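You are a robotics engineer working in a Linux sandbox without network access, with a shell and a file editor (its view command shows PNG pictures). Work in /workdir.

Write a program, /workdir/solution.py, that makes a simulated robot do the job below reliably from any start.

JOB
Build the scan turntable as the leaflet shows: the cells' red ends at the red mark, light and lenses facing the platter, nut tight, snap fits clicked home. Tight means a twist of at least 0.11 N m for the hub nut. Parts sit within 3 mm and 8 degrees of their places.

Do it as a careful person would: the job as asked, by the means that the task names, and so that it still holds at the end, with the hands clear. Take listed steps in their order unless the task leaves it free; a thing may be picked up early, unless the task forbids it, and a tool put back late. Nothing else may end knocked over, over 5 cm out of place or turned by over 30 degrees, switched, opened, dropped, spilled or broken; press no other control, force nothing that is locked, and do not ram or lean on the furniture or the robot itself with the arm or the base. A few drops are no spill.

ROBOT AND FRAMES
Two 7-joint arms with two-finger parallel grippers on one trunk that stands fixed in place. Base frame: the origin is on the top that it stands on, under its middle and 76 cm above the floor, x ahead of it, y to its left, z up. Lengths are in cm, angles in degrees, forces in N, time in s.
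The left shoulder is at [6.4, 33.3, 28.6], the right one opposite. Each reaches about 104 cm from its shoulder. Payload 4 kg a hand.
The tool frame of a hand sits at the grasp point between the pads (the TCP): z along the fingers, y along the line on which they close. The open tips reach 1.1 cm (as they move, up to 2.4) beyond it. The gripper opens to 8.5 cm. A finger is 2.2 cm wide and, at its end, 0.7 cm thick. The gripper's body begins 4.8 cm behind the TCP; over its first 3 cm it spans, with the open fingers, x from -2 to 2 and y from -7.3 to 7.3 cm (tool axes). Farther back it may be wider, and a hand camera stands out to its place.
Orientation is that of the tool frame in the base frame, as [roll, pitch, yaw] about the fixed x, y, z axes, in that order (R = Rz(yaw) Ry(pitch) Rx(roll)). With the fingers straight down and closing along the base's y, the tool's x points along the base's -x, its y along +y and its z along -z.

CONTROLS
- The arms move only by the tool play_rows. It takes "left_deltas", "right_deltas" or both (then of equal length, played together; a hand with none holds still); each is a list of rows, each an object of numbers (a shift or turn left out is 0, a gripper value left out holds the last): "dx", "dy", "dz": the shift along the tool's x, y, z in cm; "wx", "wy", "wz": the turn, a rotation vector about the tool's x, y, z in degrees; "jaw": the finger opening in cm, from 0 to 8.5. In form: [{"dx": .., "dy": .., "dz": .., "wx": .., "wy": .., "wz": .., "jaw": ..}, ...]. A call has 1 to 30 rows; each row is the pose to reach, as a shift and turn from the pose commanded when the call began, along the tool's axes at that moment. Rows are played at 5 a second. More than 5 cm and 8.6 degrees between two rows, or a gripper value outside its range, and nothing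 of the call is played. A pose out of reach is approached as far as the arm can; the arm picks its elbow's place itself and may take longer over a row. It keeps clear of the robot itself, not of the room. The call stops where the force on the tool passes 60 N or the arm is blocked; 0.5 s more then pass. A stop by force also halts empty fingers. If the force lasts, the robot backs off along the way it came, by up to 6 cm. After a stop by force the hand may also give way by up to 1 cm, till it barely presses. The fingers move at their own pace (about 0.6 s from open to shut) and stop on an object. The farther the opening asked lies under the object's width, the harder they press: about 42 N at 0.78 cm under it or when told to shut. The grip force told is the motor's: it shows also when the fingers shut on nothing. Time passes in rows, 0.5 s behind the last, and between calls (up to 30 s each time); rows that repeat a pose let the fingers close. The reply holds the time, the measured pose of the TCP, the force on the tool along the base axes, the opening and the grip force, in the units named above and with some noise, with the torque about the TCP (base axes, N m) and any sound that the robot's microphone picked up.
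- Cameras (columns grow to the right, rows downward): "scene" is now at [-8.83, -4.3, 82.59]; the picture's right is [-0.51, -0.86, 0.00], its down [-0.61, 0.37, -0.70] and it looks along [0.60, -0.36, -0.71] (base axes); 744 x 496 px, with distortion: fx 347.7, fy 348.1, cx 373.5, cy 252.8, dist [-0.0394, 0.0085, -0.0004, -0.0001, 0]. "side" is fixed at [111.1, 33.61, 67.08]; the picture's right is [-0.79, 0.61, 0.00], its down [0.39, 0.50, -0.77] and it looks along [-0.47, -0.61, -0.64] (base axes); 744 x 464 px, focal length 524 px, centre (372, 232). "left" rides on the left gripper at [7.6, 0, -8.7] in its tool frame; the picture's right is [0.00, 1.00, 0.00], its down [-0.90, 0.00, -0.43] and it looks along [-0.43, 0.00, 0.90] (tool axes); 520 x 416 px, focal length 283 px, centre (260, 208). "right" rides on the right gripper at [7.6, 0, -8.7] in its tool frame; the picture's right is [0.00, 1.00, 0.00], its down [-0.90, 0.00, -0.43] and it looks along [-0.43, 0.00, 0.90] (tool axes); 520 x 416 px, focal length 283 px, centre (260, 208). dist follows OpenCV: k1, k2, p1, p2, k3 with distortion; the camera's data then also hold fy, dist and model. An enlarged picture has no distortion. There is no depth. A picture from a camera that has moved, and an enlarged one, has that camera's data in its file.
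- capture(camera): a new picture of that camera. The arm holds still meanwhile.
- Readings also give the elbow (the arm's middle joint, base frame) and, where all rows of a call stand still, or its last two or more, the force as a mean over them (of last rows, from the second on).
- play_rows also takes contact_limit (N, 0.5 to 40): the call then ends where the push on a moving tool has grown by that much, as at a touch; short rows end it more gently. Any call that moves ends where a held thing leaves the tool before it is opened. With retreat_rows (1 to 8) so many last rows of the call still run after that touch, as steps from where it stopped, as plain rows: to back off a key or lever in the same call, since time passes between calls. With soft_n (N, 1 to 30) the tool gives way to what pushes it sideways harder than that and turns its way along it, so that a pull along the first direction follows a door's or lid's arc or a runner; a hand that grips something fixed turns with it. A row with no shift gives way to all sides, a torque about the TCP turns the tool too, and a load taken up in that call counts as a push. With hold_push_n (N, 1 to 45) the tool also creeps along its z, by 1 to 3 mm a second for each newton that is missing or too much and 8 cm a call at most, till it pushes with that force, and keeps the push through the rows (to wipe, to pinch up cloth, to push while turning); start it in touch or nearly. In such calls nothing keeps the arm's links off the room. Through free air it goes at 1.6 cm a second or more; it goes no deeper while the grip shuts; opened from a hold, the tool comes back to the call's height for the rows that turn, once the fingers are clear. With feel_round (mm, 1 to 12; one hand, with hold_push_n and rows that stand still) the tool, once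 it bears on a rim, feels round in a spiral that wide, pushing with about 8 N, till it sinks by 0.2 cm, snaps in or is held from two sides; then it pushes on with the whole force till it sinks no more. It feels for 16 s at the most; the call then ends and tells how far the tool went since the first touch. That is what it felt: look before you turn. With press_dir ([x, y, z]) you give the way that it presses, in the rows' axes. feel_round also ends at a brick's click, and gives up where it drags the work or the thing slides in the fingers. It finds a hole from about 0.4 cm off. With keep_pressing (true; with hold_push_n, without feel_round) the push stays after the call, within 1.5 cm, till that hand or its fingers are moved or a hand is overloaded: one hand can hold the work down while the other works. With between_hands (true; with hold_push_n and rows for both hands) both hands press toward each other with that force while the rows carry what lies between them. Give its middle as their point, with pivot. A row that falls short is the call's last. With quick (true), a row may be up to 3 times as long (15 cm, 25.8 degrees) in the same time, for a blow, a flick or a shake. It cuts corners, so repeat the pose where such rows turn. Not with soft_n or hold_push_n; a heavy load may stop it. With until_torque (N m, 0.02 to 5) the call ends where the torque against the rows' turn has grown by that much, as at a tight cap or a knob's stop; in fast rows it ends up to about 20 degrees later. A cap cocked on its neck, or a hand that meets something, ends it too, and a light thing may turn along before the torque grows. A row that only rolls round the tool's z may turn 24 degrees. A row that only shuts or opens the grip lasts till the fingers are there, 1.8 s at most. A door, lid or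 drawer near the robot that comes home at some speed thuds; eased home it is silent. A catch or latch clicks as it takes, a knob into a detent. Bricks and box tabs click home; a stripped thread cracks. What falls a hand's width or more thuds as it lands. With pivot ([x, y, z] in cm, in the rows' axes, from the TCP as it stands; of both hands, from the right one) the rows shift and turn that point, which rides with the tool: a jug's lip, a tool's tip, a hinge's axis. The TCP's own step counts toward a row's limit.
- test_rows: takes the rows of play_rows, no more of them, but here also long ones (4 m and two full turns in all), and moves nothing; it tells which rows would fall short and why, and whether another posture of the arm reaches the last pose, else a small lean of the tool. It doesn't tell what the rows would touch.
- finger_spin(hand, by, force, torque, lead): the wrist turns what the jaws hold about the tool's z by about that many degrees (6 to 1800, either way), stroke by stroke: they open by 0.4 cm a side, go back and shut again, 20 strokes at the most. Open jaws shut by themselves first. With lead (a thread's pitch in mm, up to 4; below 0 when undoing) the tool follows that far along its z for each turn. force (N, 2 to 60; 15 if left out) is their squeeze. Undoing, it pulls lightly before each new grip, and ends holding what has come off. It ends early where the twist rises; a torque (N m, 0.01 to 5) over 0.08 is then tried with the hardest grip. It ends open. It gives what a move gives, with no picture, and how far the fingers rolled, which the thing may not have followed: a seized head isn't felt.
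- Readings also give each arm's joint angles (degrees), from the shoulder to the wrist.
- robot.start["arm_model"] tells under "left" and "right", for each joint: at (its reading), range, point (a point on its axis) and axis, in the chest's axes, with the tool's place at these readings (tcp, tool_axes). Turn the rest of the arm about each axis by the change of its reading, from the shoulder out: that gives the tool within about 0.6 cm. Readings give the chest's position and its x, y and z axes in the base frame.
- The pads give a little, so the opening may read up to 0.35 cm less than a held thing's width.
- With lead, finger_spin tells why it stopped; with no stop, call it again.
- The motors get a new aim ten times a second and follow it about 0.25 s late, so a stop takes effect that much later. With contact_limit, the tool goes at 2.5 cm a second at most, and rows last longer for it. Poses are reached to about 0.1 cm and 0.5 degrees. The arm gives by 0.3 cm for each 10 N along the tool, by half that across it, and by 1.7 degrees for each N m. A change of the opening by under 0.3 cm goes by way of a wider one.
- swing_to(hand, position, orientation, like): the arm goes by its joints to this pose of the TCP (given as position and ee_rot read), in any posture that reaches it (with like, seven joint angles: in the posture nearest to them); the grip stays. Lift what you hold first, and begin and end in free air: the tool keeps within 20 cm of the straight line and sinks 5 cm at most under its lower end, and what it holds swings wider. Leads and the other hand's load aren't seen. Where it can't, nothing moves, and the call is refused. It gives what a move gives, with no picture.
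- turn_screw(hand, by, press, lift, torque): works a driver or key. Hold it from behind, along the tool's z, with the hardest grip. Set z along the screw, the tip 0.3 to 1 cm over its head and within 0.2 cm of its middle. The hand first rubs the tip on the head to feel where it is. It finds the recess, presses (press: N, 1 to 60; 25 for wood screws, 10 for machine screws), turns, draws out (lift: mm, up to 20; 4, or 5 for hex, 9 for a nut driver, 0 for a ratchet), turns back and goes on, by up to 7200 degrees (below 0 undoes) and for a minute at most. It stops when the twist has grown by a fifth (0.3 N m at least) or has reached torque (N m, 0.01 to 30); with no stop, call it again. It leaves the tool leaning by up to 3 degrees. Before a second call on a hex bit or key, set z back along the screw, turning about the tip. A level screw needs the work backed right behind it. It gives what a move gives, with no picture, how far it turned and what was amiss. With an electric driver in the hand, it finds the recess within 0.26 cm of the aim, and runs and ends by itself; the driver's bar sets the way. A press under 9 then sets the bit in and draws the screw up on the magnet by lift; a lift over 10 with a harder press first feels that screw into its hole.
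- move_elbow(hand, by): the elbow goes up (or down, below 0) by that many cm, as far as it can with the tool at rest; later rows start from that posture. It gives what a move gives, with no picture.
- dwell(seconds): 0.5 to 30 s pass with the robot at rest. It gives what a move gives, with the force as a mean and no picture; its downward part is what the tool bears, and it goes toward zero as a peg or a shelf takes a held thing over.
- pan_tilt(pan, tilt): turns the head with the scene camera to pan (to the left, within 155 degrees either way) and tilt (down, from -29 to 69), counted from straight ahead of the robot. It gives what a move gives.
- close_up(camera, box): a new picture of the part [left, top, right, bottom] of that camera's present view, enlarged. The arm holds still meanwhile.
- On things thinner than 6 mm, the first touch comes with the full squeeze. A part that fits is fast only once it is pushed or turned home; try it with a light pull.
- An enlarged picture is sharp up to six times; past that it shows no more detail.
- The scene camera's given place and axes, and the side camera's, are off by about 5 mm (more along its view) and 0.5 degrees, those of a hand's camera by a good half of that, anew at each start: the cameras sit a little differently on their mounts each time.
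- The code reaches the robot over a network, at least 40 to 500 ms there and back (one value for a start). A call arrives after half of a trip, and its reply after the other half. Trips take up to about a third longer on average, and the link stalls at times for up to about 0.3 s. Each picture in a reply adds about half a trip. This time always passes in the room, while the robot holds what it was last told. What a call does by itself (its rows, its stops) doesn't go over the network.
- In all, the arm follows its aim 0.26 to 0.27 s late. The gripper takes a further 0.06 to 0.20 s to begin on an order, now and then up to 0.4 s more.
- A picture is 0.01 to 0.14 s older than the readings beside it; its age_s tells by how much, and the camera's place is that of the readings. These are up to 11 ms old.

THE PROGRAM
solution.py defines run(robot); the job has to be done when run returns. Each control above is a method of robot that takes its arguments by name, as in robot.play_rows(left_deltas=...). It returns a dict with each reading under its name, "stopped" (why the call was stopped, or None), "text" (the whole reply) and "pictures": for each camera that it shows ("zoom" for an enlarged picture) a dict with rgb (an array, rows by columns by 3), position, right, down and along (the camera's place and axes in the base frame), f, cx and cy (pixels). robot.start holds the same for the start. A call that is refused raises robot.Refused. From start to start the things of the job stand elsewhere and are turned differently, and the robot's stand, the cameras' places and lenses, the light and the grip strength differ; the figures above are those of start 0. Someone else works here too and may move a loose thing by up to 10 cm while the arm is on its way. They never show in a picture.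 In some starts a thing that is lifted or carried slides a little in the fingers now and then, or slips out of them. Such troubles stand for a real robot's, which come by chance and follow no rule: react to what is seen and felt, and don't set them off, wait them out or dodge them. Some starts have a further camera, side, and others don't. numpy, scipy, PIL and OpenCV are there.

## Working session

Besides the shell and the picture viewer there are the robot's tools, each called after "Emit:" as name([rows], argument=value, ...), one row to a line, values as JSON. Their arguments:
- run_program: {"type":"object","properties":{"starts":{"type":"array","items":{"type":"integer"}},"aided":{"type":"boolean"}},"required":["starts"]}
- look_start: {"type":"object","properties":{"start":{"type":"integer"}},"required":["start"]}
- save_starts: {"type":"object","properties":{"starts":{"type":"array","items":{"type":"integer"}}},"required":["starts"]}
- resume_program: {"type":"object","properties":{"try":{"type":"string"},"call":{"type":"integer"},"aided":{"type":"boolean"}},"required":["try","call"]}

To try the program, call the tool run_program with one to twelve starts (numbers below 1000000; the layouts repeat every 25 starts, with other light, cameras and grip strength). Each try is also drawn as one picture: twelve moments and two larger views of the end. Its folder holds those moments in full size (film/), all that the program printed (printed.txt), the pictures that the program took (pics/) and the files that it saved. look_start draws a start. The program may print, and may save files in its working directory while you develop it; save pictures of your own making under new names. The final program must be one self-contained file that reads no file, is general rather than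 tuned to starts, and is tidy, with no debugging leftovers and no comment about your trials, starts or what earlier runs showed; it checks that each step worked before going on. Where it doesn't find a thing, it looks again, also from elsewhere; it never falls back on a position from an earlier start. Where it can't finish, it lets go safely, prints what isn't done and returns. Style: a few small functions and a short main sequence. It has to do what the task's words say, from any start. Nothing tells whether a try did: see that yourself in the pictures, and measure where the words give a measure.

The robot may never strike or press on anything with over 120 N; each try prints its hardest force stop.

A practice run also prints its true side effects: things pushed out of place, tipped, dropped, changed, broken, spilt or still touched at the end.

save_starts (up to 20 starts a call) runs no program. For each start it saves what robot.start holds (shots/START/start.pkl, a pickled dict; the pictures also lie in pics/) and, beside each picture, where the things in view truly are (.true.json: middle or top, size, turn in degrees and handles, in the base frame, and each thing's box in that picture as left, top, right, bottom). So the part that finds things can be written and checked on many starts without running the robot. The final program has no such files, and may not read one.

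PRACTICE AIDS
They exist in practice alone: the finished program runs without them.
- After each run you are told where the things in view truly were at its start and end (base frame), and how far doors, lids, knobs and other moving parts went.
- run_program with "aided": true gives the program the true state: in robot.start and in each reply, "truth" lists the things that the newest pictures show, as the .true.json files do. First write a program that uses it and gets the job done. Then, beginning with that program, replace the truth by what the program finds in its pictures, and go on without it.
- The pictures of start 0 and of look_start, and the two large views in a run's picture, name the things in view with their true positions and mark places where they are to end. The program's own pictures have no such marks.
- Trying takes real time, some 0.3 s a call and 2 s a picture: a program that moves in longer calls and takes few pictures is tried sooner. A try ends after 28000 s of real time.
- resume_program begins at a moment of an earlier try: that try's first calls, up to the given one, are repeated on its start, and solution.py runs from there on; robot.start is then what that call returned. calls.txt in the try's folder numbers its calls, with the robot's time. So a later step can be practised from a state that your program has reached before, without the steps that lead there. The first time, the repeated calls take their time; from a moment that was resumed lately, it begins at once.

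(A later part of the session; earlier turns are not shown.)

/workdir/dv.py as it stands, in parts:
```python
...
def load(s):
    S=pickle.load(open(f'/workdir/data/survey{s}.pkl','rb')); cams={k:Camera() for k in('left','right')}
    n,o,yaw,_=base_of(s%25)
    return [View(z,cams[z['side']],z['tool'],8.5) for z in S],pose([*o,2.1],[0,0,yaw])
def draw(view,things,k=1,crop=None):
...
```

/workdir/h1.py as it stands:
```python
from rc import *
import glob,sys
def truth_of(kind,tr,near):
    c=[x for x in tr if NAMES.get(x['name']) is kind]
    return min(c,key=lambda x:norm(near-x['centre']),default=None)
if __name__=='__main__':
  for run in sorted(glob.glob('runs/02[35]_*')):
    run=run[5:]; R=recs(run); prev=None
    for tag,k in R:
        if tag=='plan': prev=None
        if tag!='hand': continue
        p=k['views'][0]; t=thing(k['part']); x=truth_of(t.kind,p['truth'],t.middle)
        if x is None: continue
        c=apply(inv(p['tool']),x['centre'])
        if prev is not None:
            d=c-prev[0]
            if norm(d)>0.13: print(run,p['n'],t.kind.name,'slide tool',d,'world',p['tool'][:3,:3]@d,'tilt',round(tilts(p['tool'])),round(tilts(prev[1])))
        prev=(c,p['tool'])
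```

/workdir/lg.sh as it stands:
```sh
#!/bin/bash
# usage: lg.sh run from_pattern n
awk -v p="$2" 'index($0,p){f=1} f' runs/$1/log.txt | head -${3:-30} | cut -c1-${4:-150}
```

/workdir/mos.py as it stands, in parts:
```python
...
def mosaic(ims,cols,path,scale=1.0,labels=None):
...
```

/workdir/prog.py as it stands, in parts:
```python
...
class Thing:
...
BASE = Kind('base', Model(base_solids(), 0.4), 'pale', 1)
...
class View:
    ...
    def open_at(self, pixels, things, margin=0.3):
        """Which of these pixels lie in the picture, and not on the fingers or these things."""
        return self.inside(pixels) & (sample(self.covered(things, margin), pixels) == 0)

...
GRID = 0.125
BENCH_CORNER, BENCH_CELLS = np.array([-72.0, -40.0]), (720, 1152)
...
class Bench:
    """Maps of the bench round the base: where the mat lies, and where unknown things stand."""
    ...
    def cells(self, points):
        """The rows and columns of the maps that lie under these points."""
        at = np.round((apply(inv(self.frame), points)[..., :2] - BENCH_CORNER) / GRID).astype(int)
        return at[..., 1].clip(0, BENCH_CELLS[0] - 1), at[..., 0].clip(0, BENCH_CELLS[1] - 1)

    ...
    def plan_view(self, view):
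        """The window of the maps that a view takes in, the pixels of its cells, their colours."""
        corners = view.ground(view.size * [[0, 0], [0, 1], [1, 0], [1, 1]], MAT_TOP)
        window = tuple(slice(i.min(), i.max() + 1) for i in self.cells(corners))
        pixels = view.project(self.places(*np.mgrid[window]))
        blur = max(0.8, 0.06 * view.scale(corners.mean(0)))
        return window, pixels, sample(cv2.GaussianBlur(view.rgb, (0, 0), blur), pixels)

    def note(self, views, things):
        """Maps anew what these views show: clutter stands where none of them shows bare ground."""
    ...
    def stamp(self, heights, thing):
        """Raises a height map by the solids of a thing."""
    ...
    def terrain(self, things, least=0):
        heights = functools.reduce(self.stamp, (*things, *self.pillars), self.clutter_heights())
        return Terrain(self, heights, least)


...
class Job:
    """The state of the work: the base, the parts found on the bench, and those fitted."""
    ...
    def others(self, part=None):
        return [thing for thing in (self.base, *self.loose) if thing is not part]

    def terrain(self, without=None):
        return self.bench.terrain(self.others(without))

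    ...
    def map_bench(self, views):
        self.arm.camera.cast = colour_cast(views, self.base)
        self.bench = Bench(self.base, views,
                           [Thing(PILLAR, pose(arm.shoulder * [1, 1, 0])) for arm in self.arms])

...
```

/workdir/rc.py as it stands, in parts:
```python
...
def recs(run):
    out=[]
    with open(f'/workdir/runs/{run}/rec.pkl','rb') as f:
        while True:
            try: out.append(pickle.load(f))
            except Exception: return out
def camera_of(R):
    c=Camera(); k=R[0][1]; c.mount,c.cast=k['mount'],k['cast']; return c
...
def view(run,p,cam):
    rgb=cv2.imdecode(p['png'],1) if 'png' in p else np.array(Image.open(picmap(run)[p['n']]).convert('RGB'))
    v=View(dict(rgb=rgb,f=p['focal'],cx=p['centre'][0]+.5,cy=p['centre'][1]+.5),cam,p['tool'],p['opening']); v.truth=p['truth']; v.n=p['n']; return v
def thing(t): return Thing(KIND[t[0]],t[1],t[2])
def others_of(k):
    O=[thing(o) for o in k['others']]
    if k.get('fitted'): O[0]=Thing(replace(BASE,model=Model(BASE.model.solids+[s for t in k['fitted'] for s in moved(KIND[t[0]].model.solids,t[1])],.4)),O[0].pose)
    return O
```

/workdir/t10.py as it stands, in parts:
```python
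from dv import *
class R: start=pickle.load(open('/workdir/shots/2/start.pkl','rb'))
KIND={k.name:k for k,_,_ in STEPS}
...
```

Emit:
run_program(starts=[0,7,9,11,12,19,20,24], aided=true)

```text
start 0: the program crashed; ended at 1530 s after 622 calls; force stops 0; side effects: none; picture: runs/027_start0/film.png
truly, at the start (base frame, cm): control card middle [34.2, -35.4, 2.6], turned -93.0 degrees; support roller middle [58.0, -39.6, 2.1], turned 45.0 degrees; support roller middle [62.2, -35.4, 2.1], turned 45.0 degrees; support roller middle [66.5, -31.1, 2.1], turned 45.0 degrees; thrust bush middle [47.0, -10.3, 0.5], turned 147.0 degrees; dotted platter middle [63.9, -2.8, 2.0], turned -136.0 degrees; gear motor middle [40.4, -51.7, 2.4], turned 103.0 degrees; drive wheel middle [38.0, -63.2, 1.8], turned 34.0 degrees; battery cell middle [52.2, -45.0, 1.6], turned 45.0 degrees; battery cell middle [49.2, -43.5, 1.9], turned 45.0 degrees; battery cover middle [25.8, -54.5, 2.2], turned 56.0 degrees; speed knob middle [30.0, -25.2, 0.9], turned 80.0 degrees; hub nut middle [76.8, -26.4, 1.9], turned 152.0 degrees; prop stage middle [79.3, -10.5, 2.6], turned -36.0 degrees; camera mast middle [90.4, 3.6, 6.7], turned -110.0 degrees; fill light middle [80.9, 2.5, 1.9], turned -39.0 degrees
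truly, at the end (base frame, cm): control card middle [45.8, -34.8, 4.2], turned 45.0 degrees; support roller middle [54.6, -26.8, 3.3], turned -76.0 degrees; support roller middle [56.8, -18.8, 3.3], turned 44.0 degrees; support roller middle [48.8, -21.0, 3.3], turned 164.0 degrees; thrust bush middle [53.4, -22.2, 3.9], turned -178.0 degrees; dotted platter middle [53.4, -22.2, 5.5], turned -152.0 degrees; gear motor middle [47.9, -27.7, 3.6], turned -136.0 degrees; drive wheel middle [47.9, -27.7, 4.9], turned 87.0 degrees; battery cell middle [42.8, -31.7, 3.1], turned 45.0 degrees; battery cell middle [40.5, -29.4, 3.1], turned 45.0 degrees; battery cover middle [43.3, -32.2, 5.0], turned 45.0 degrees; speed knob middle [45.8, -34.8, 5.6], turned 75.0 degrees; hub nut middle [53.4, -22.2, 7.7], turned 163.0 degrees; prop stage middle [53.4, -22.2, 7.6], turned -42.0 degrees; camera mast middle [59.2, -16.4, 8.8], turned 45.0 degrees; fill light middle [58.3, -17.3, 11.3], turned 45.0 degrees
The turntable is built.
Traceback (most recent call last):
  File "solution.py", line 1872, in run
    for _ in range(2): vs.append(j.look(T,apply(j.base.pose,(-2,0,5)),17,45,45,vs))
                                 ~~~~~~^^^^^^^^^^^^^^^^^^^^^^^^^^^^^^^^^^^^^^^^^^^
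  File "solution.py", line 1430, in look
    self.arm.travel(plan_look(self.arm, terrain, point, distance, tilt, earlier, turn_step),
    ~~~~~~~~~~~~~~~^^^^^^^^^^^^^^^^^^^^^^^^^^^^^^^^^^^^^^^^^^^^^^^^^^^^^^^^^^^^^^^^^^^^^^^^^
  File "solution.py", line 1188, in travel
    if self.play(rise + across + route[-1:] + straight(route[-1], goal, 2), jaw=jaw):
       ~~~~~~~~~^^^^^^^^^^^^^^^^^^^^^^^^^^^^^^^^^^^^^^^^^^^^^^^^^^^^^^^^^^^^^^^^^^^^
  File "solution.py", line 1125, in play
    stopped = self.call('play_rows', **{self.side + '_deltas': rows}, **options)['stopped']
              ~~~~~~~~~^^^^^^^^^^^^^^^^^^^^^^^^^^^^^^^^^^^^^^^^^^^^^^^^^^^^^^^^^
  File "solution.py", line 1050, in call
    raise Setback(f'{control} was refused: {refusal}') from None
<run_path>.Setback: play_rows was refused: row 1 steps farther than a row can; nothing moved

start 7: the program crashed; ended at 130 s after 58 calls; force stops 0; side effects: none; picture: runs/027_start7/film.png
truly, at the start (base frame, cm): control card middle [40.4, -54.7, 2.6], turned 59.0 degrees; support roller middle [58.0, -39.6, 2.1], turned 45.0 degrees; support roller middle [62.2, -35.4, 2.1], turned 45.0 degrees; support roller middle [66.5, -31.1, 2.1], turned 45.0 degrees; thrust bush middle [74.6, -30.3, 1.1], turned -141.0 degrees; dotted platter middle [72.8, -7.8, 2.0], turned 114.0 degrees; gear motor middle [33.0, -25.5, 2.1], turned -153.0 degrees; drive wheel middle [37.5, -37.2, 1.8], turned 169.0 degrees; battery cell middle [52.7, -47.0, 1.9], turned 45.0 degrees; battery cell middle [49.2, -43.5, 1.9], turned 45.0 degrees; battery cover middle [26.6, -44.1, 2.2], turned 110.0 degrees; speed knob middle [29.3, -62.4, 1.8], turned -115.0 degrees; hub nut middle [69.0, -21.5, 1.9],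 turned -50.0 degrees; prop stage middle [45.6, -8.1, 1.7], turned 88.0 degrees; camera mast middle [87.8, 6.0, 6.7], turned 110.0 degrees; fill light middle [82.0, -1.5, 1.9], turned 45.0 degrees
truly, at the end (base frame, cm): control card middle [40.4, -54.7, 2.6], turned 59.0 degrees; support roller middle [58.0, -39.6, 2.1], turned 45.0 degrees; support roller middle [62.2, -35.4, 2.1], turned 45.0 degrees; support roller middle [66.5, -31.1, 2.1], turned 45.0 degrees; thrust bush middle [74.6, -30.3, 1.1], turned -141.0 degrees; dotted platter middle [72.8, -7.8, 2.0], turned 114.0 degrees; gear motor middle [33.0, -25.5, 2.1], turned -153.0 degrees; drive wheel middle [37.5, -37.2, 1.8], turned 169.0 degrees; battery cell middle [52.7, -47.0, 1.9], turned 45.0 degrees; battery cell middle [49.2, -43.5, 1.9], turned 45.0 degrees; battery cover middle [26.6, -44.1, 2.2], turned 110.0 degrees; speed knob middle [29.3, -62.4, 1.8], turned -115.0 degrees; hub nut middle [69.0, -21.5, 1.9], turned -50.0 degrees; prop stage middle [45.6, -8.1, 1.7], turned 88.0 degrees; camera mast middle [87.8, 6.0, 6.7], turned 110.0 degrees; fill light middle [82.0, -1.5, 1.9], turned 45.0 degrees
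Stopped, as play_rows was refused: row 1 steps farther than a row can; nothing moved. Not fitted: control card, cell, cell, cover, knob, motor, drive wheel, bush, roller, roller, roller, platter, nut, stage, mast, light, camera head.
Traceback (most recent call last):
  File "solution.py", line 1872, in run
    for _ in range(2): vs.append(j.look(T,apply(j.base.pose,(-2,0,5)),17,45,45,vs))
                                 ~~~~~~^^^^^^^^^^^^^^^^^^^^^^^^^^^^^^^^^^^^^^^^^^^
  File "solution.py", line 1430, in look
    self.arm.travel(plan_look(self.arm, terrain, point, distance, tilt, earlier, turn_step),
    ~~~~~~~~~~~~~~~^^^^^^^^^^^^^^^^^^^^^^^^^^^^^^^^^^^^^^^^^^^^^^^^^^^^^^^^^^^^^^^^^^^^^^^^^
  File "solution.py", line 1188, in travel
    if self.play(rise + across + route[-1:] + straight(route[-1], goal, 2), jaw=jaw):
       ~~~~~~~~~^^^^^^^^^^^^^^^^^^^^^^^^^^^^^^^^^^^^^^^^^^^^^^^^^^^^^^^^^^^^^^^^^^^^
  File "solution.py", line 1125, in play
    stopped = self.call('play_rows', **{self.side + '_deltas': rows}, **options)['stopped']
              ~~~~~~~~~^^^^^^^^^^^^^^^^^^^^^^^^^^^^^^^^^^^^^^^^^^^^^^^^^^^^^^^^^
  File "solution.py", line 1050, in call
    raise Setback(f'{control} was refused: {refusal}') from None
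<run_path>.Setback: play_rows was refused: row 1 steps farther than a row can; nothing moved

start 9: the program ran to its end; ended at 152 s after 58 calls; force stops 0; side effects: none; picture: runs/027_start9/film.png
truly, at the start (base frame, cm): control card middle [37.4, -64.0, 2.6], turned -122.0 degrees; support roller middle [54.5, -43.2, 2.1], turned 45.0 degrees; support roller middle [58.7, -38.9, 2.1], turned 45.0 degrees; support roller middle [62.9, -34.7, 2.1], turned 45.0 degrees; thrust bush middle [52.9, -3.6, 0.5], turned -137.0 degrees; dotted platter middle [65.4, -8.1, 2.0], turned 45.0 degrees; gear motor middle [43.7, -58.0, 2.4], turned 46.0 degrees; drive wheel middle [18.7, -56.3, 1.8], turned 133.0 degrees; battery cell middle [47.2, -49.2, 1.6], turned -53.0 degrees; battery cell middle [49.9, -40.7, 1.6], turned -164.0 degrees; battery cover middle [18.8, -41.6, 2.2], turned -168.0 degrees; speed knob middle [33.0, -44.8, 1.8], turned -10.0 degrees; hub nut middle [65.2, -24.6, 1.9], turned -99.0 degrees; prop stage middle [56.6, 7.0, 1.7], turned -78.0 degrees; camera mast middle [68.2, 4.2, 7.6], turned -173.0 degrees; fill light middle [74.2, -4.4, 1.9], turned 42.0 degrees
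truly, at the end (base frame, cm): control card middle [37.4, -64.0, 2.6], turned -122.0 degrees; support roller middle [54.5, -43.2, 2.1], turned 45.0 degrees; support roller middle [58.7, -38.9, 2.1], turned 45.0 degrees; support roller middle [62.9, -34.7, 2.1], turned 45.0 degrees; thrust bush middle [52.9, -3.6, 0.5], turned -137.0 degrees; dotted platter middle [65.4, -8.1, 2.0], turned 45.0 degrees; gear motor middle [43.7, -58.0, 2.4], turned 46.0 degrees; drive wheel middle [18.7, -56.3, 1.8], turned 133.0 degrees; battery cell middle [47.2, -49.2, 1.6], turned -53.0 degrees; battery cell middle [49.9, -40.7, 1.6], turned -164.0 degrees; battery cover middle [18.8, -41.6, 2.2], turned -168.0 degrees; speed knob middle [33.0, -44.8, 1.8], turned -10.0 degrees; hub nut middle [65.2, -24.6, 1.9], turned -99.0 degrees; prop stage middle [56.6, 7.0, 1.7], turned -78.0 degrees; camera mast middle [68.2, 4.2, 7.6], turned -173.0 degrees; fill light middle [74.2, -4.4, 1.9], turned 42.0 degrees
Stopped, as play_rows was refused: row 1 steps farther than a row can; nothing moved. Not fitted: control card, cell, cell, cover, knob, motor, drive wheel, bush, roller, roller, roller, platter, nut, stage, mast, light, camera head.

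start 11: the program ran to its end; ended at 140 s after 50 calls; force stops 0; side effects: none; picture: runs/027_start11/film.png
truly, at the start (base frame, cm): control card middle [45.4, -51.3, 2.6], turned 90.0 degrees; support roller middle [58.0, -39.6, 2.1], turned 45.0 degrees; support roller middle [62.2, -35.4, 2.1], turned 45.0 degrees; support roller middle [66.5, -31.1, 2.1], turned 45.0 degrees; thrust bush middle [52.4, 4.2, 0.5], turned -119.0 degrees; dotted platter middle [69.4, -8.2, 2.0], turned 39.0 degrees; gear motor middle [32.2, -25.6, 2.1], turned 86.0 degrees; drive wheel middle [60.2, -43.4, 1.8], turned 125.0 degrees; battery cell middle [52.7, -47.1, 1.9], turned 45.0 degrees; battery cell middle [49.2, -43.5, 1.9], turned 45.0 degrees; battery cover middle [22.9, -45.0, 2.2], turned 80.0 degrees; speed knob middle [57.3, -32.0, 1.8], turned -150.0 degrees; hub nut middle [68.7, -22.2, 1.9], turned 57.0 degrees; prop stage middle [82.3, -19.0, 2.6], turned -22.0 degrees; camera mast middle [50.7, -3.7, 6.7], turned -102.0 degrees; fill light middle [84.1, 2.4, 1.9], turned -21.0 degrees
truly, at the end (base frame, cm): control card middle [45.4, -51.3, 2.6], turned 90.0 degrees; support roller middle [58.0, -39.6, 2.1], turned 45.0 degrees; support roller middle [62.2, -35.4, 2.1], turned 45.0 degrees; support roller middle [66.5, -31.1, 2.1], turned 45.0 degrees; thrust bush middle [52.4, 4.2, 0.5], turned -119.0 degrees; dotted platter middle [69.4, -8.2, 2.0], turned 39.0 degrees; gear motor middle [32.2, -25.6, 2.1], turned 86.0 degrees; drive wheel middle [60.2, -43.4, 1.8], turned 125.0 degrees; battery cell middle [52.7, -47.1, 1.9], turned 45.0 degrees; battery cell middle [49.2, -43.5, 1.9], turned 45.0 degrees; battery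 cover middle [22.9, -45.0, 2.2], turned 80.0 degrees; speed knob middle [57.3, -32.0, 1.8], turned -150.0 degrees; hub nut middle [68.7, -22.2, 1.9], turned 57.0 degrees; prop stage middle [82.3, -19.0, 2.6], turned -22.0 degrees; camera mast middle [50.7, -3.7, 6.7], turned -102.0 degrees; fill light middle [84.1, 2.4, 1.9], turned -21.0 degrees
Stopped, as play_rows was refused: row 1 steps farther than a row can; nothing moved. Not fitted: control card, cell, cell, cover, knob, motor, drive wheel, bush, roller, roller, roller, platter, nut, stage, mast, light, camera head.

start 12: the program ran to its end; ended at 1454 s after 622 calls; force stops 0; side effects: none; picture: runs/027_start12/film.png
truly, at the start (base frame, cm): control card middle [86.0, 19.8, 2.6], turned -158.0 degrees; support roller middle [60.8, 43.9, 2.1], turned 135.0 degrees; support roller middle [56.6, 48.1, 2.1], turned 135.0 degrees; support roller middle [52.3, 52.3, 2.1], turned 135.0 degrees; thrust bush middle [35.9, 66.5, 1.4], turned -176.0 degrees; dotted platter middle [21.1, 48.6, 2.0], turned 147.0 degrees; gear motor middle [74.1, 29.1, 2.4], turned -156.0 degrees; drive wheel middle [62.9, 26.0, 1.8], turned -64.0 degrees; battery cell middle [68.9, 40.2, 1.6], turned 64.0 degrees; battery cell middle [64.7, 35.0, 1.9], turned 135.0 degrees; battery cover middle [67.6, 11.5, 2.2], turned 39.0 degrees; speed knob middle [59.8, 8.3, 1.8], turned 99.0 degrees; hub nut middle [37.8, 54.9, 1.9], turned -99.0 degrees; prop stage middle [33.5, 34.1, 2.6], turned 135.0 degrees; camera mast middle [23.2, 32.5, 6.7], turned 45.0 degrees; fill light middle [11.0, 62.5, 1.9], turned 94.0 degrees
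truly, at the end (base frame, cm): control card middle [56.1, 31.7, 4.2], turned 135.0 degrees; support roller middle [40.0, 42.8, 3.3], turned -46.0 degrees; support roller middle [42.2, 34.7, 3.3], turned -105.0 degrees; support roller middle [48.1, 40.5, 3.3], turned -165.0 degrees; thrust bush middle [43.5, 39.3, 3.9], turned 149.0 degrees; dotted platter middle [43.5, 39.3, 5.5], turned 112.0 degrees; gear motor middle [48.9, 33.8, 3.6], turned 135.0 degrees; drive wheel middle [48.9, 33.8, 4.9], turned -50.0 degrees; battery cell middle [52.9, 28.7, 3.1], turned 135.0 degrees; battery cell middle [50.6, 26.4, 3.1], turned 135.0 degrees; battery cover middle [53.5, 29.2, 5.0], turned 135.0 degrees; speed knob middle [56.1, 31.7, 5.6], turned 126.0 degrees; hub nut middle [43.5, 39.3, 7.7], turned -116.0 degrees; prop stage middle [43.5, 39.3, 7.6], turned 142.0 degrees; camera mast middle [37.7, 45.1, 8.8], turned 134.0 degrees; fill light middle [11.0, 62.5, 1.9], turned 94.0 degrees
light: there is no way to take hold of it; trying again
light: there is no way to take hold of it; trying again
light: there is no way to take hold of it; trying again
light: there is no way to take hold of it; trying again
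light: there is no way to take hold of it; trying again
light: there is no way to take hold of it; trying again
light: there is no way to take hold of it; trying again
light: there is no way to take hold of it; trying again
light: there is no way to take hold of it; trying again
light: there is no way to take hold of it; trying again
light: there is no way to take hold of it; trying again
light: there is no way to take hold of it; trying again
Stopped, as the light could not be fitted. Not fitted: light, camera head.

start 19: the program crashed; ended at 132 s after 56 calls; force stops 0; side effects: none; picture: runs/027_start19/film.png
truly, at the start (base frame, cm): control card middle [22.3, -48.5, 2.6], turned 65.0 degrees; support roller middle [58.0, -39.6, 2.1], turned 45.0 degrees; support roller middle [62.2, -35.4, 2.1], turned 45.0 degrees; support roller middle [66.5, -31.1, 2.1], turned 45.0 degrees; thrust bush middle [74.6, -28.8, 1.4], turned -58.0 degrees; dotted platter middle [68.0, -2.8, 2.0], turned -108.0 degrees; gear motor middle [29.8, -58.6, 2.4], turned -1.0 degrees; drive wheel middle [24.0, -37.1, 1.8], turned 92.0 degrees; battery cell middle [55.1, -41.4, 1.6], turned 135.0 degrees; battery cell middle [49.2, -43.5, 1.9], turned 45.0 degrees; battery cover middle [29.7, -45.3, 2.2], turned 45.0 degrees; speed knob middle [31.0, -36.2, 1.8], turned -41.0 degrees; hub nut middle [78.0, -23.1, 1.9], turned 13.0 degrees; prop stage middle [91.9, -11.0, 2.6], turned -11.0 degrees; camera mast middle [71.9, -18.2, 7.6], turned 2.0 degrees; fill light middle [91.2, 2.7, 1.0], turned 127.0 degrees
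truly, at the end (base frame, cm): control card middle [22.3, -48.5, 2.6], turned 65.0 degrees; support roller middle [58.0, -39.6, 2.1], turned 45.0 degrees; support roller middle [62.2, -35.4, 2.1], turned 45.0 degrees; support roller middle [66.5, -31.1, 2.1], turned 45.0 degrees; thrust bush middle [74.6, -28.8, 1.4], turned -58.0 degrees; dotted platter middle [68.0, -2.8, 2.0], turned -108.0 degrees; gear motor middle [29.8, -58.6, 2.4], turned -1.0 degrees; drive wheel middle [24.0, -37.1, 1.8], turned 92.0 degrees; battery cell middle [55.1, -41.4, 1.6], turned 135.0 degrees; battery cell middle [49.2, -43.5, 1.9], turned 45.0 degrees; battery cover middle [29.7, -45.3, 2.2], turned 45.0 degrees; speed knob middle [31.0, -36.2, 1.8], turned -41.0 degrees; hub nut middle [78.0, -23.1, 1.9], turned 13.0 degrees; prop stage middle [91.9, -11.0, 2.6], turned -11.0 degrees; camera mast middle [71.9, -18.2, 7.6], turned 2.0 degrees; fill light middle [91.2, 2.7, 1.0], turned 127.0 degrees
Stopped, as play_rows was refused: row 1 steps farther than a row can; nothing moved. Not fitted: control card, cell, cell, cover, knob, motor, drive wheel, bush, roller, roller, roller, platter, nut, stage, mast, light, camera head.
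Traceback (most recent call last):
  File "solution.py", line 1872, in run
    for _ in range(2): vs.append(j.look(T,apply(j.base.pose,(-2,0,5)),17,45,45,vs))
                                 ~~~~~~^^^^^^^^^^^^^^^^^^^^^^^^^^^^^^^^^^^^^^^^^^^
  File "solution.py", line 1430, in look
    self.arm.travel(plan_look(self.arm, terrain, point, distance, tilt, earlier, turn_step),
    ~~~~~~~~~~~~~~~^^^^^^^^^^^^^^^^^^^^^^^^^^^^^^^^^^^^^^^^^^^^^^^^^^^^^^^^^^^^^^^^^^^^^^^^^
  File "solution.py", line 1188, in travel
    if self.play(rise + across + route[-1:] + straight(route[-1], goal, 2), jaw=jaw):
       ~~~~~~~~~^^^^^^^^^^^^^^^^^^^^^^^^^^^^^^^^^^^^^^^^^^^^^^^^^^^^^^^^^^^^^^^^^^^^
  File "solution.py", line 1125, in play
    stopped = self.call('play_rows', **{self.side + '_deltas': rows}, **options)['stopped']
              ~~~~~~~~~^^^^^^^^^^^^^^^^^^^^^^^^^^^^^^^^^^^^^^^^^^^^^^^^^^^^^^^^^
  File "solution.py", line 1050, in call
    raise Setback(f'{control} was refused: {refusal}') from None
<run_path>.Setback: play_rows was refused: row 1 steps farther than a row can; nothing moved

start 20: the program ran to its end; ended at 1495 s after 680 calls; force stops 0; side effects: none; picture: runs/027_start20/film.png
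truly, at the start (base frame, cm): control card middle [42.6, -47.2, 2.6], turned -161.0 degrees; support roller middle [58.0, -39.6, 2.1], turned 45.0 degrees; support roller middle [62.2, -35.4, 2.1], turned 45.0 degrees; support roller middle [66.5, -31.1, 2.1], turned 45.0 degrees; thrust bush middle [49.7, -11.5, 1.4], turned -49.0 degrees; dotted platter middle [68.7, -3.1, 2.0], turned 60.0 degrees; gear motor middle [25.5, -61.6, 2.1], turned -19.0 degrees; drive wheel middle [26.5, -37.7, 1.8], turned 165.0 degrees; battery cell middle [52.7, -47.1, 1.9], turned 45.0 degrees; battery cell middle [50.9, -39.7, 1.6], turned -1.0 degrees; battery cover middle [26.8, -47.6, 2.2], turned 128.0 degrees; speed knob middle [21.9, -42.9, 1.8], turned 110.0 degrees; hub nut middle [67.9, -23.4, 1.9], turned 46.0 degrees; prop stage middle [78.5, -12.7, 2.6], turned -96.0 degrees; camera mast middle [48.3, -3.7, 6.7], turned -35.0 degrees; fill light middle [82.0, -1.5, 1.9], turned 45.0 degrees
truly, at the end (base frame, cm): control card middle [45.9, -34.9, 4.2], turned -135.0 degrees; support roller middle [48.8, -21.0, 3.3], turned 165.0 degrees; support roller middle [54.6, -27.0, 3.3], turned 105.0 degrees; support roller middle [56.8, -18.8, 3.3], turned 44.0 degrees; thrust bush middle [53.3, -22.2, 3.9], turned -17.0 degrees; dotted platter middle [53.3, -22.2, 5.5], turned 44.0 degrees; gear motor middle [47.9, -27.8, 3.6], turned 45.0 degrees; drive wheel middle [47.9, -27.8, 4.9], turned -177.0 degrees; battery cell middle [40.5, -29.5, 3.1], turned 45.0 degrees; battery cell middle [42.7, -31.8, 3.1], turned 45.0 degrees; battery cover middle [43.3, -32.3, 5.1], turned 45.0 degrees; speed knob middle [45.9, -34.9, 5.6], turned 170.0 degrees; hub nut middle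 [53.3, -22.3, 7.7], turned 55.0 degrees; prop stage middle [53.3, -22.2, 7.6], turned -94.0 degrees; camera mast middle [59.1, -16.5, 8.8], turned 45.0 degrees; fill light middle [58.2, -17.4, 11.3], turned 46.0 degrees
cell: the fingers did not get hold of it; trying again
cell: the fingers did not get hold of it; trying again
knob: it is no longer where it was; trying again
platter: play_rows was refused: row 1 steps farther than a row can; nothing moved; trying again
platter: play_rows was refused: row 1 steps farther than a row can; nothing moved; trying again
mast: play_rows was refused: row 1 steps farther than a row can; nothing moved; trying again
The turntable is built.

start 24: the program ran to its end; ended at 121 s after 50 calls; force stops 0; side effects: none; picture: runs/027_start24/film.png
truly, at the start (base frame, cm): control card middle [28.4, -62.1, 2.6], turned 105.0 degrees; support roller middle [58.0, -39.6, 2.1], turned 45.0 degrees; support roller middle [62.2, -35.4, 2.1], turned 45.0 degrees; support roller middle [66.5, -31.1, 2.1], turned 45.0 degrees; thrust bush middle [83.2, -21.9, 1.1], turned 75.0 degrees; dotted platter middle [68.9, -4.6, 2.0], turned 45.0 degrees; gear motor middle [37.9, -51.9, 2.4], turned -44.0 degrees; drive wheel middle [27.8, -34.7, 1.8], turned 27.0 degrees; battery cell middle [49.4, -51.3, 1.6], turned -103.0 degrees; battery cell middle [49.2, -43.5, 1.9], turned 45.0 degrees; battery cover middle [22.8, -43.4, 2.2], turned -114.0 degrees; speed knob middle [34.9, -67.2, 1.8], turned 12.0 degrees; hub nut middle [73.8, -18.8, 1.9], turned 80.0 degrees; prop stage middle [51.8, -1.2, 1.7], turned -41.0 degrees; camera mast middle [53.2, 7.8, 6.7], turned 1.0 degrees; fill light middle [88.7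, -1.9, 1.9], turned -178.0 degrees
truly, at the end (base frame, cm): control card middle [28.4, -62.1, 2.6], turned 105.0 degrees; support roller middle [58.0, -39.6, 2.1], turned 45.0 degrees; support roller middle [62.2, -35.4, 2.1], turned 45.0 degrees; support roller middle [66.5, -31.1, 2.1], turned 45.0 degrees; thrust bush middle [83.2, -21.9, 1.1], turned 75.0 degrees; dotted platter middle [68.9, -4.6, 2.0], turned 45.0 degrees; gear motor middle [37.9, -51.9, 2.4], turned -44.0 degrees; drive wheel middle [27.8, -34.7, 1.8], turned 27.0 degrees; battery cell middle [49.4, -51.3, 1.6], turned -103.0 degrees; battery cell middle [49.2, -43.5, 1.9], turned 45.0 degrees; battery cover middle [22.8, -43.4, 2.2], turned -114.0 degrees; speed knob middle [34.9, -67.2, 1.8], turned 12.0 degrees; hub nut middle [73.8, -18.8, 1.9], turned 80.0 degrees; prop stage middle [51.8, -1.2, 1.7], turned -41.0 degrees; camera mast middle [53.2, 7.8, 6.7], turned 1.0 degrees; fill light middle [88.7, -1.9, 1.9], turned -178.0 degrees
Stopped, as play_rows was refused: row 1 steps farther than a row can; nothing moved. Not fitted: control card, cell, cell, cover, knob, motor, drive wheel, bush, roller, roller, roller, platter, nut, stage, mast, light, camera head.
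```

```bash
cd /workdir && cat > rp.py <<'E'
from h1 import *
class R0: start=pickle.load(open('/workdir/shots/2/start.pkl','rb'))
def replay(run,upto=10**9):
    """job state after the last inspect whose call number is <= upto"""
    R=recs(run); cam=camera_of(R); k=R[0][1]; j=Job(R0); j.arm=j.arms[k['side']=='right']; j.arm.camera=cam
    j.base=Thing(BASE,k['base'],1); V=[view(run,p,cam) for p in k['views']][:-6]; j.map_bench(V); j.loose=[thing(t) for t in k['loose']]
    j.bench.clutter[:]=False; j.bench.note(V,j.others()); part=None
    for tag,k in R:
        if tag=='inspect' and k['views'][0]['n']<=upto:
            O=others_of(k); part=thing(k['part']); j.base=O[0]; j.loose=O[1:]+[part]; j.fitted=[thing(t) for t in k['fitted']]; j.k=k
            if k['ok']: j.bench.note([view(run,p,cam) for p in k['wide']],j.others())
    j.views=[view(run,p,cam) for p in j.k['views']+j.k['wide']] if part else []
    return j,part
def tmap(j,part,half=30,size=400):
    T=j.terrain(part); r,c=j.bench.cells(part.middle); H=j.bench.stamp(T.narrow*0,part)>0
    im=cv2.applyColorMap(np.uint8(np.sqrt(T.narrow/36).clip(0,1)*255),cv2.COLORMAP_TURBO)[...,::-1].copy(); im[cv2.dilate(np.uint8(H),np.ones((3,3)))>H]=255
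    n=int(2*half/GRID); return cv2.resize(cv2.getRectSubPix(im,(n,n),(int(c),int(r)))[::-1],(size,size),interpolation=cv2.INTER_AREA if n>size else 0)
E
./lg.sh 027_start12 "== light" 8; ./lg.sh 027_start20 "== cell" 30 200 | grep -v "base moved"; python - <<'E'
from rp import *
j,p=replay('027_start12',470)
j,p=replay('027_start12')
ims=[tmap(j,p,40,416),tmap(j,p,10,416)]+[draw(v,j.loose) for v in j.views[1:3]]
mosaic(ims,4,'tmp.png',0.8)
E
```

```text
[534 1195s] == light
[540 1209s]   inspect light at [39.37  6.84 -0.1 ] upset 0.0 score 0.57 err [-0.05 -0.08  0.09] moved 0.62
[540 1209s]   SETBACK in move there is no way to take hold of it
[549 1231s]   inspect light at [39.4   6.81 -0.17] upset 2.3 score 0.63 err [-0.05 -0.03  0.02] moved 0.11
[549 1231s]   SETBACK in move there is no way to take hold of it
[558 1251s]   inspect light at [39.34  6.82 -0.05] upset 0.0 score 0.63 err [-0.01 -0.09  0.13] moved 0.15
[558 1251s]   SETBACK in move there is no way to take hold of it
[564 1269s]   inspect light at [39.38  6.83 -0.14] upset 0.0 score 0.56 err [-0.06 -0.07  0.05] moved 0.09
[78 209s] == cell
[84 221s]   inspect cell at [-14.06 -10.49  -0.52] upset 0.0 score 0.62 err [-0.   -0.   -0.02] moved 0.19
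[84 221s]   grip w 1.38 open 2.1 cost 14 tilt 0->0 goal [-14.24   0.8    1.05] tool [1.98 0.   0.  ]
[91 234s]   SETBACK in pick the fingers did not get hold of it
[99 246s]   inspect cell at [-14.05 -10.53  -0.51] upset 0.0 score 0.60 err [-0.04 -0.01 -0.01] moved 0.04
[99 246s]   grip w 1.38 open 2.1 cost 14 tilt 0->0 goal [-14.24   0.8    1.05] tool [1.98 0.   0.  ]
[105 256s]   SETBACK in pick the fingers did not get hold of it
[111 264s]   inspect cell at [-14.12 -10.52  -0.52] upset 0.0 score 0.57 err [-0.06 -0.02 -0.01] moved 0.02
[111 264s]   grip w 1.38 open 2.1 cost 14 tilt 0->0 goal [-14.24   0.8    1.05] tool [1.98 0.   0.  ]
[117 275s]   in hand: seen-held [ 0.02 -0.04  0.02] [-0.01  0.28 -0.12] score 0.50  [-0.05  0.   -0.01]
[117 275s]   picked opening 1.38 q [  1.  41.  14. 105. -16.  35.  22.]
[119 280s]   in hand: seen-held [ 0.02 -0.05  0.05] [-0.01  0.28 -0.14] score 0.50  [-0.05 -0.01 -0.01]
[122 285s]   sink over 0.40 aside [-0.12 -0.03] F [-1.36 -2.79  2.95]
[123 286s]       play_rows heard: snap
[123 286s]   inserted [-0.14 -0.07 -0.07] fast True F [-2.6  -2.94  7.38]
[131 299s]   inspect cell at [-14.27   0.83   0.96] upset 0.0 score 0.59 err [-0.05  0.07 -0.04] moved 0.11
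[131 299s] DONE cell [-0.06  0.03 -0.09] 0.2deg cpu 76 real 403
[131 299s] == cell
[137 309s]   inspect cell at [-18.1  -17.01  -0.2 ] upset 0.0 score 0.59 err [-0.02  0.06  0.  ] moved 0.16
[137 309s]   grip w 1.38 open 2.7 cost 0 tilt 8->0 goal [-14.24   4.01   1.05] tool [1.98 0.   0.  ]
[143 320s]   in hand: seen-held [-0.03 -0.05 -0.02] [0.01 0.35 0.18] score 0.49  [ 0.04  0.02 -0.  ]
[143 320s]   picked opening 1.41 q [ -8.  40.  10. 106.  -6.  27.  66.]
[145 325s]   in hand: seen-held [-0.03 -0.05 -0.01] [0.01 0.37 0.15] score 0.51  [-0.07  0.03 -0.02]
[148 330s]   sink over 0.45 aside [-0.02 -0.02] F [-0.54 -0.21  3.55]
[149 332s]       play_rows heard: snap
[149 332s]   inserted [-0.03 -0.01 -0.05] fast True F [-0.53 -0.6   6.32]
```

View /workdir/tmp.png

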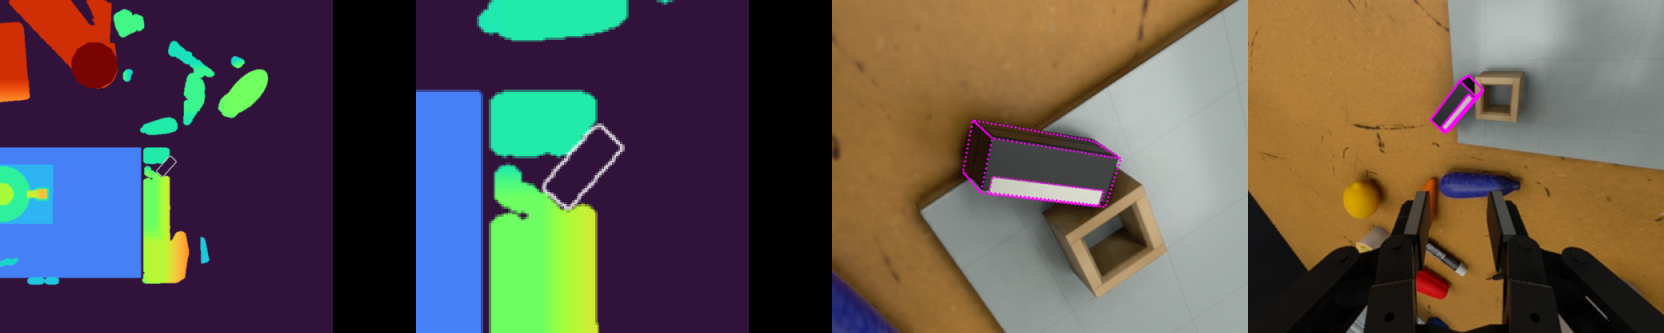

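```bash
cd /workdir && sed -n 84,92p runs/027_start20/calls.txt; python - <<'E'
from rp import *
j,p=replay('027_start20',84)
R=recs('027_start20')
ims=[tmap(j,p,6,416)]+[draw(v,j.loose) for v in j.views[0:2]]
for run in ('027_start12',):
    R=recs(run); cam=camera_of(R); k=R[0][1]; V=[view(run,p,cam) for p in k['views']][:-6]; B=Bench(Thing(BASE,k['base']),V,[])
    im=np.zeros((*BENCH_CELLS,3),np.uint8)
    for v in V:
        w,px,rgb=B.plan_view(v); s=v.open_at(px,[]); im[w][s]=rgb[s]
    im[cv2.dilate(np.uint8(B.mat),np.ones((5,5)))>B.mat]=(255,0,255)
    ims.append(cv2.resize(im[::-1],(520,325)))
mosaic(ims,4,'tmp.png',0.8)
for run in sorted(glob.glob('runs/02[567]_*')):
    run=run[5:]; R=recs(run)
    if not R or R[0][0]!='survey': continue
    cam=camera_of(R); k=R[0][1]; V=[view(run,p,cam) for p in k['views']][:-6]; B=Bench(Thing(BASE,k['base']),V,[]); r,c=np.nonzero(B.mat)
    print(run[9:],len(V),BENCH_CORNER+GRID*np.array([c.min(),r.min()]),BENCH_CORNER+GRID*np.array([c.max(),r.max()]),end='; ')
E
```

```text
84 221.7 s close_up
85 228.2 s play_rows
86 228.4 s close_up
87 229.4 s play_rows
88 230.3 s play_rows
89 231.9 s play_rows
90 233.0 s play_rows
91 234.3 s play_rows
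92 237.8 s play_rows
10 13 [-46. -20.] [40. 11.]; 17 13 [-46. -20.] [40. 11.]; 3 13 [-46. -20.] [40. 11.]; 5 13 [-46. -20.] [40. 11.]; 6 13 [-46. -20.] [40. 11.]; 14 13 [-45.88 -20.  ] [39.88 11.  ]; 15 13 [-46. -20.] [39.12 11.  ]; 2 13 [-46. -20.] [40. 11.]; 22 13 [-46.12 -20.  ] [40. 11.]; 8 13 [-46.12 -20.12] [40.12 11.  ]; 0 13 [-46. -20.] [39.88 11.  ]; 12 11 [-46. -20.] [33.12 11.  ]; 20 13 [-46. -20.] [40. 11.]; 
```

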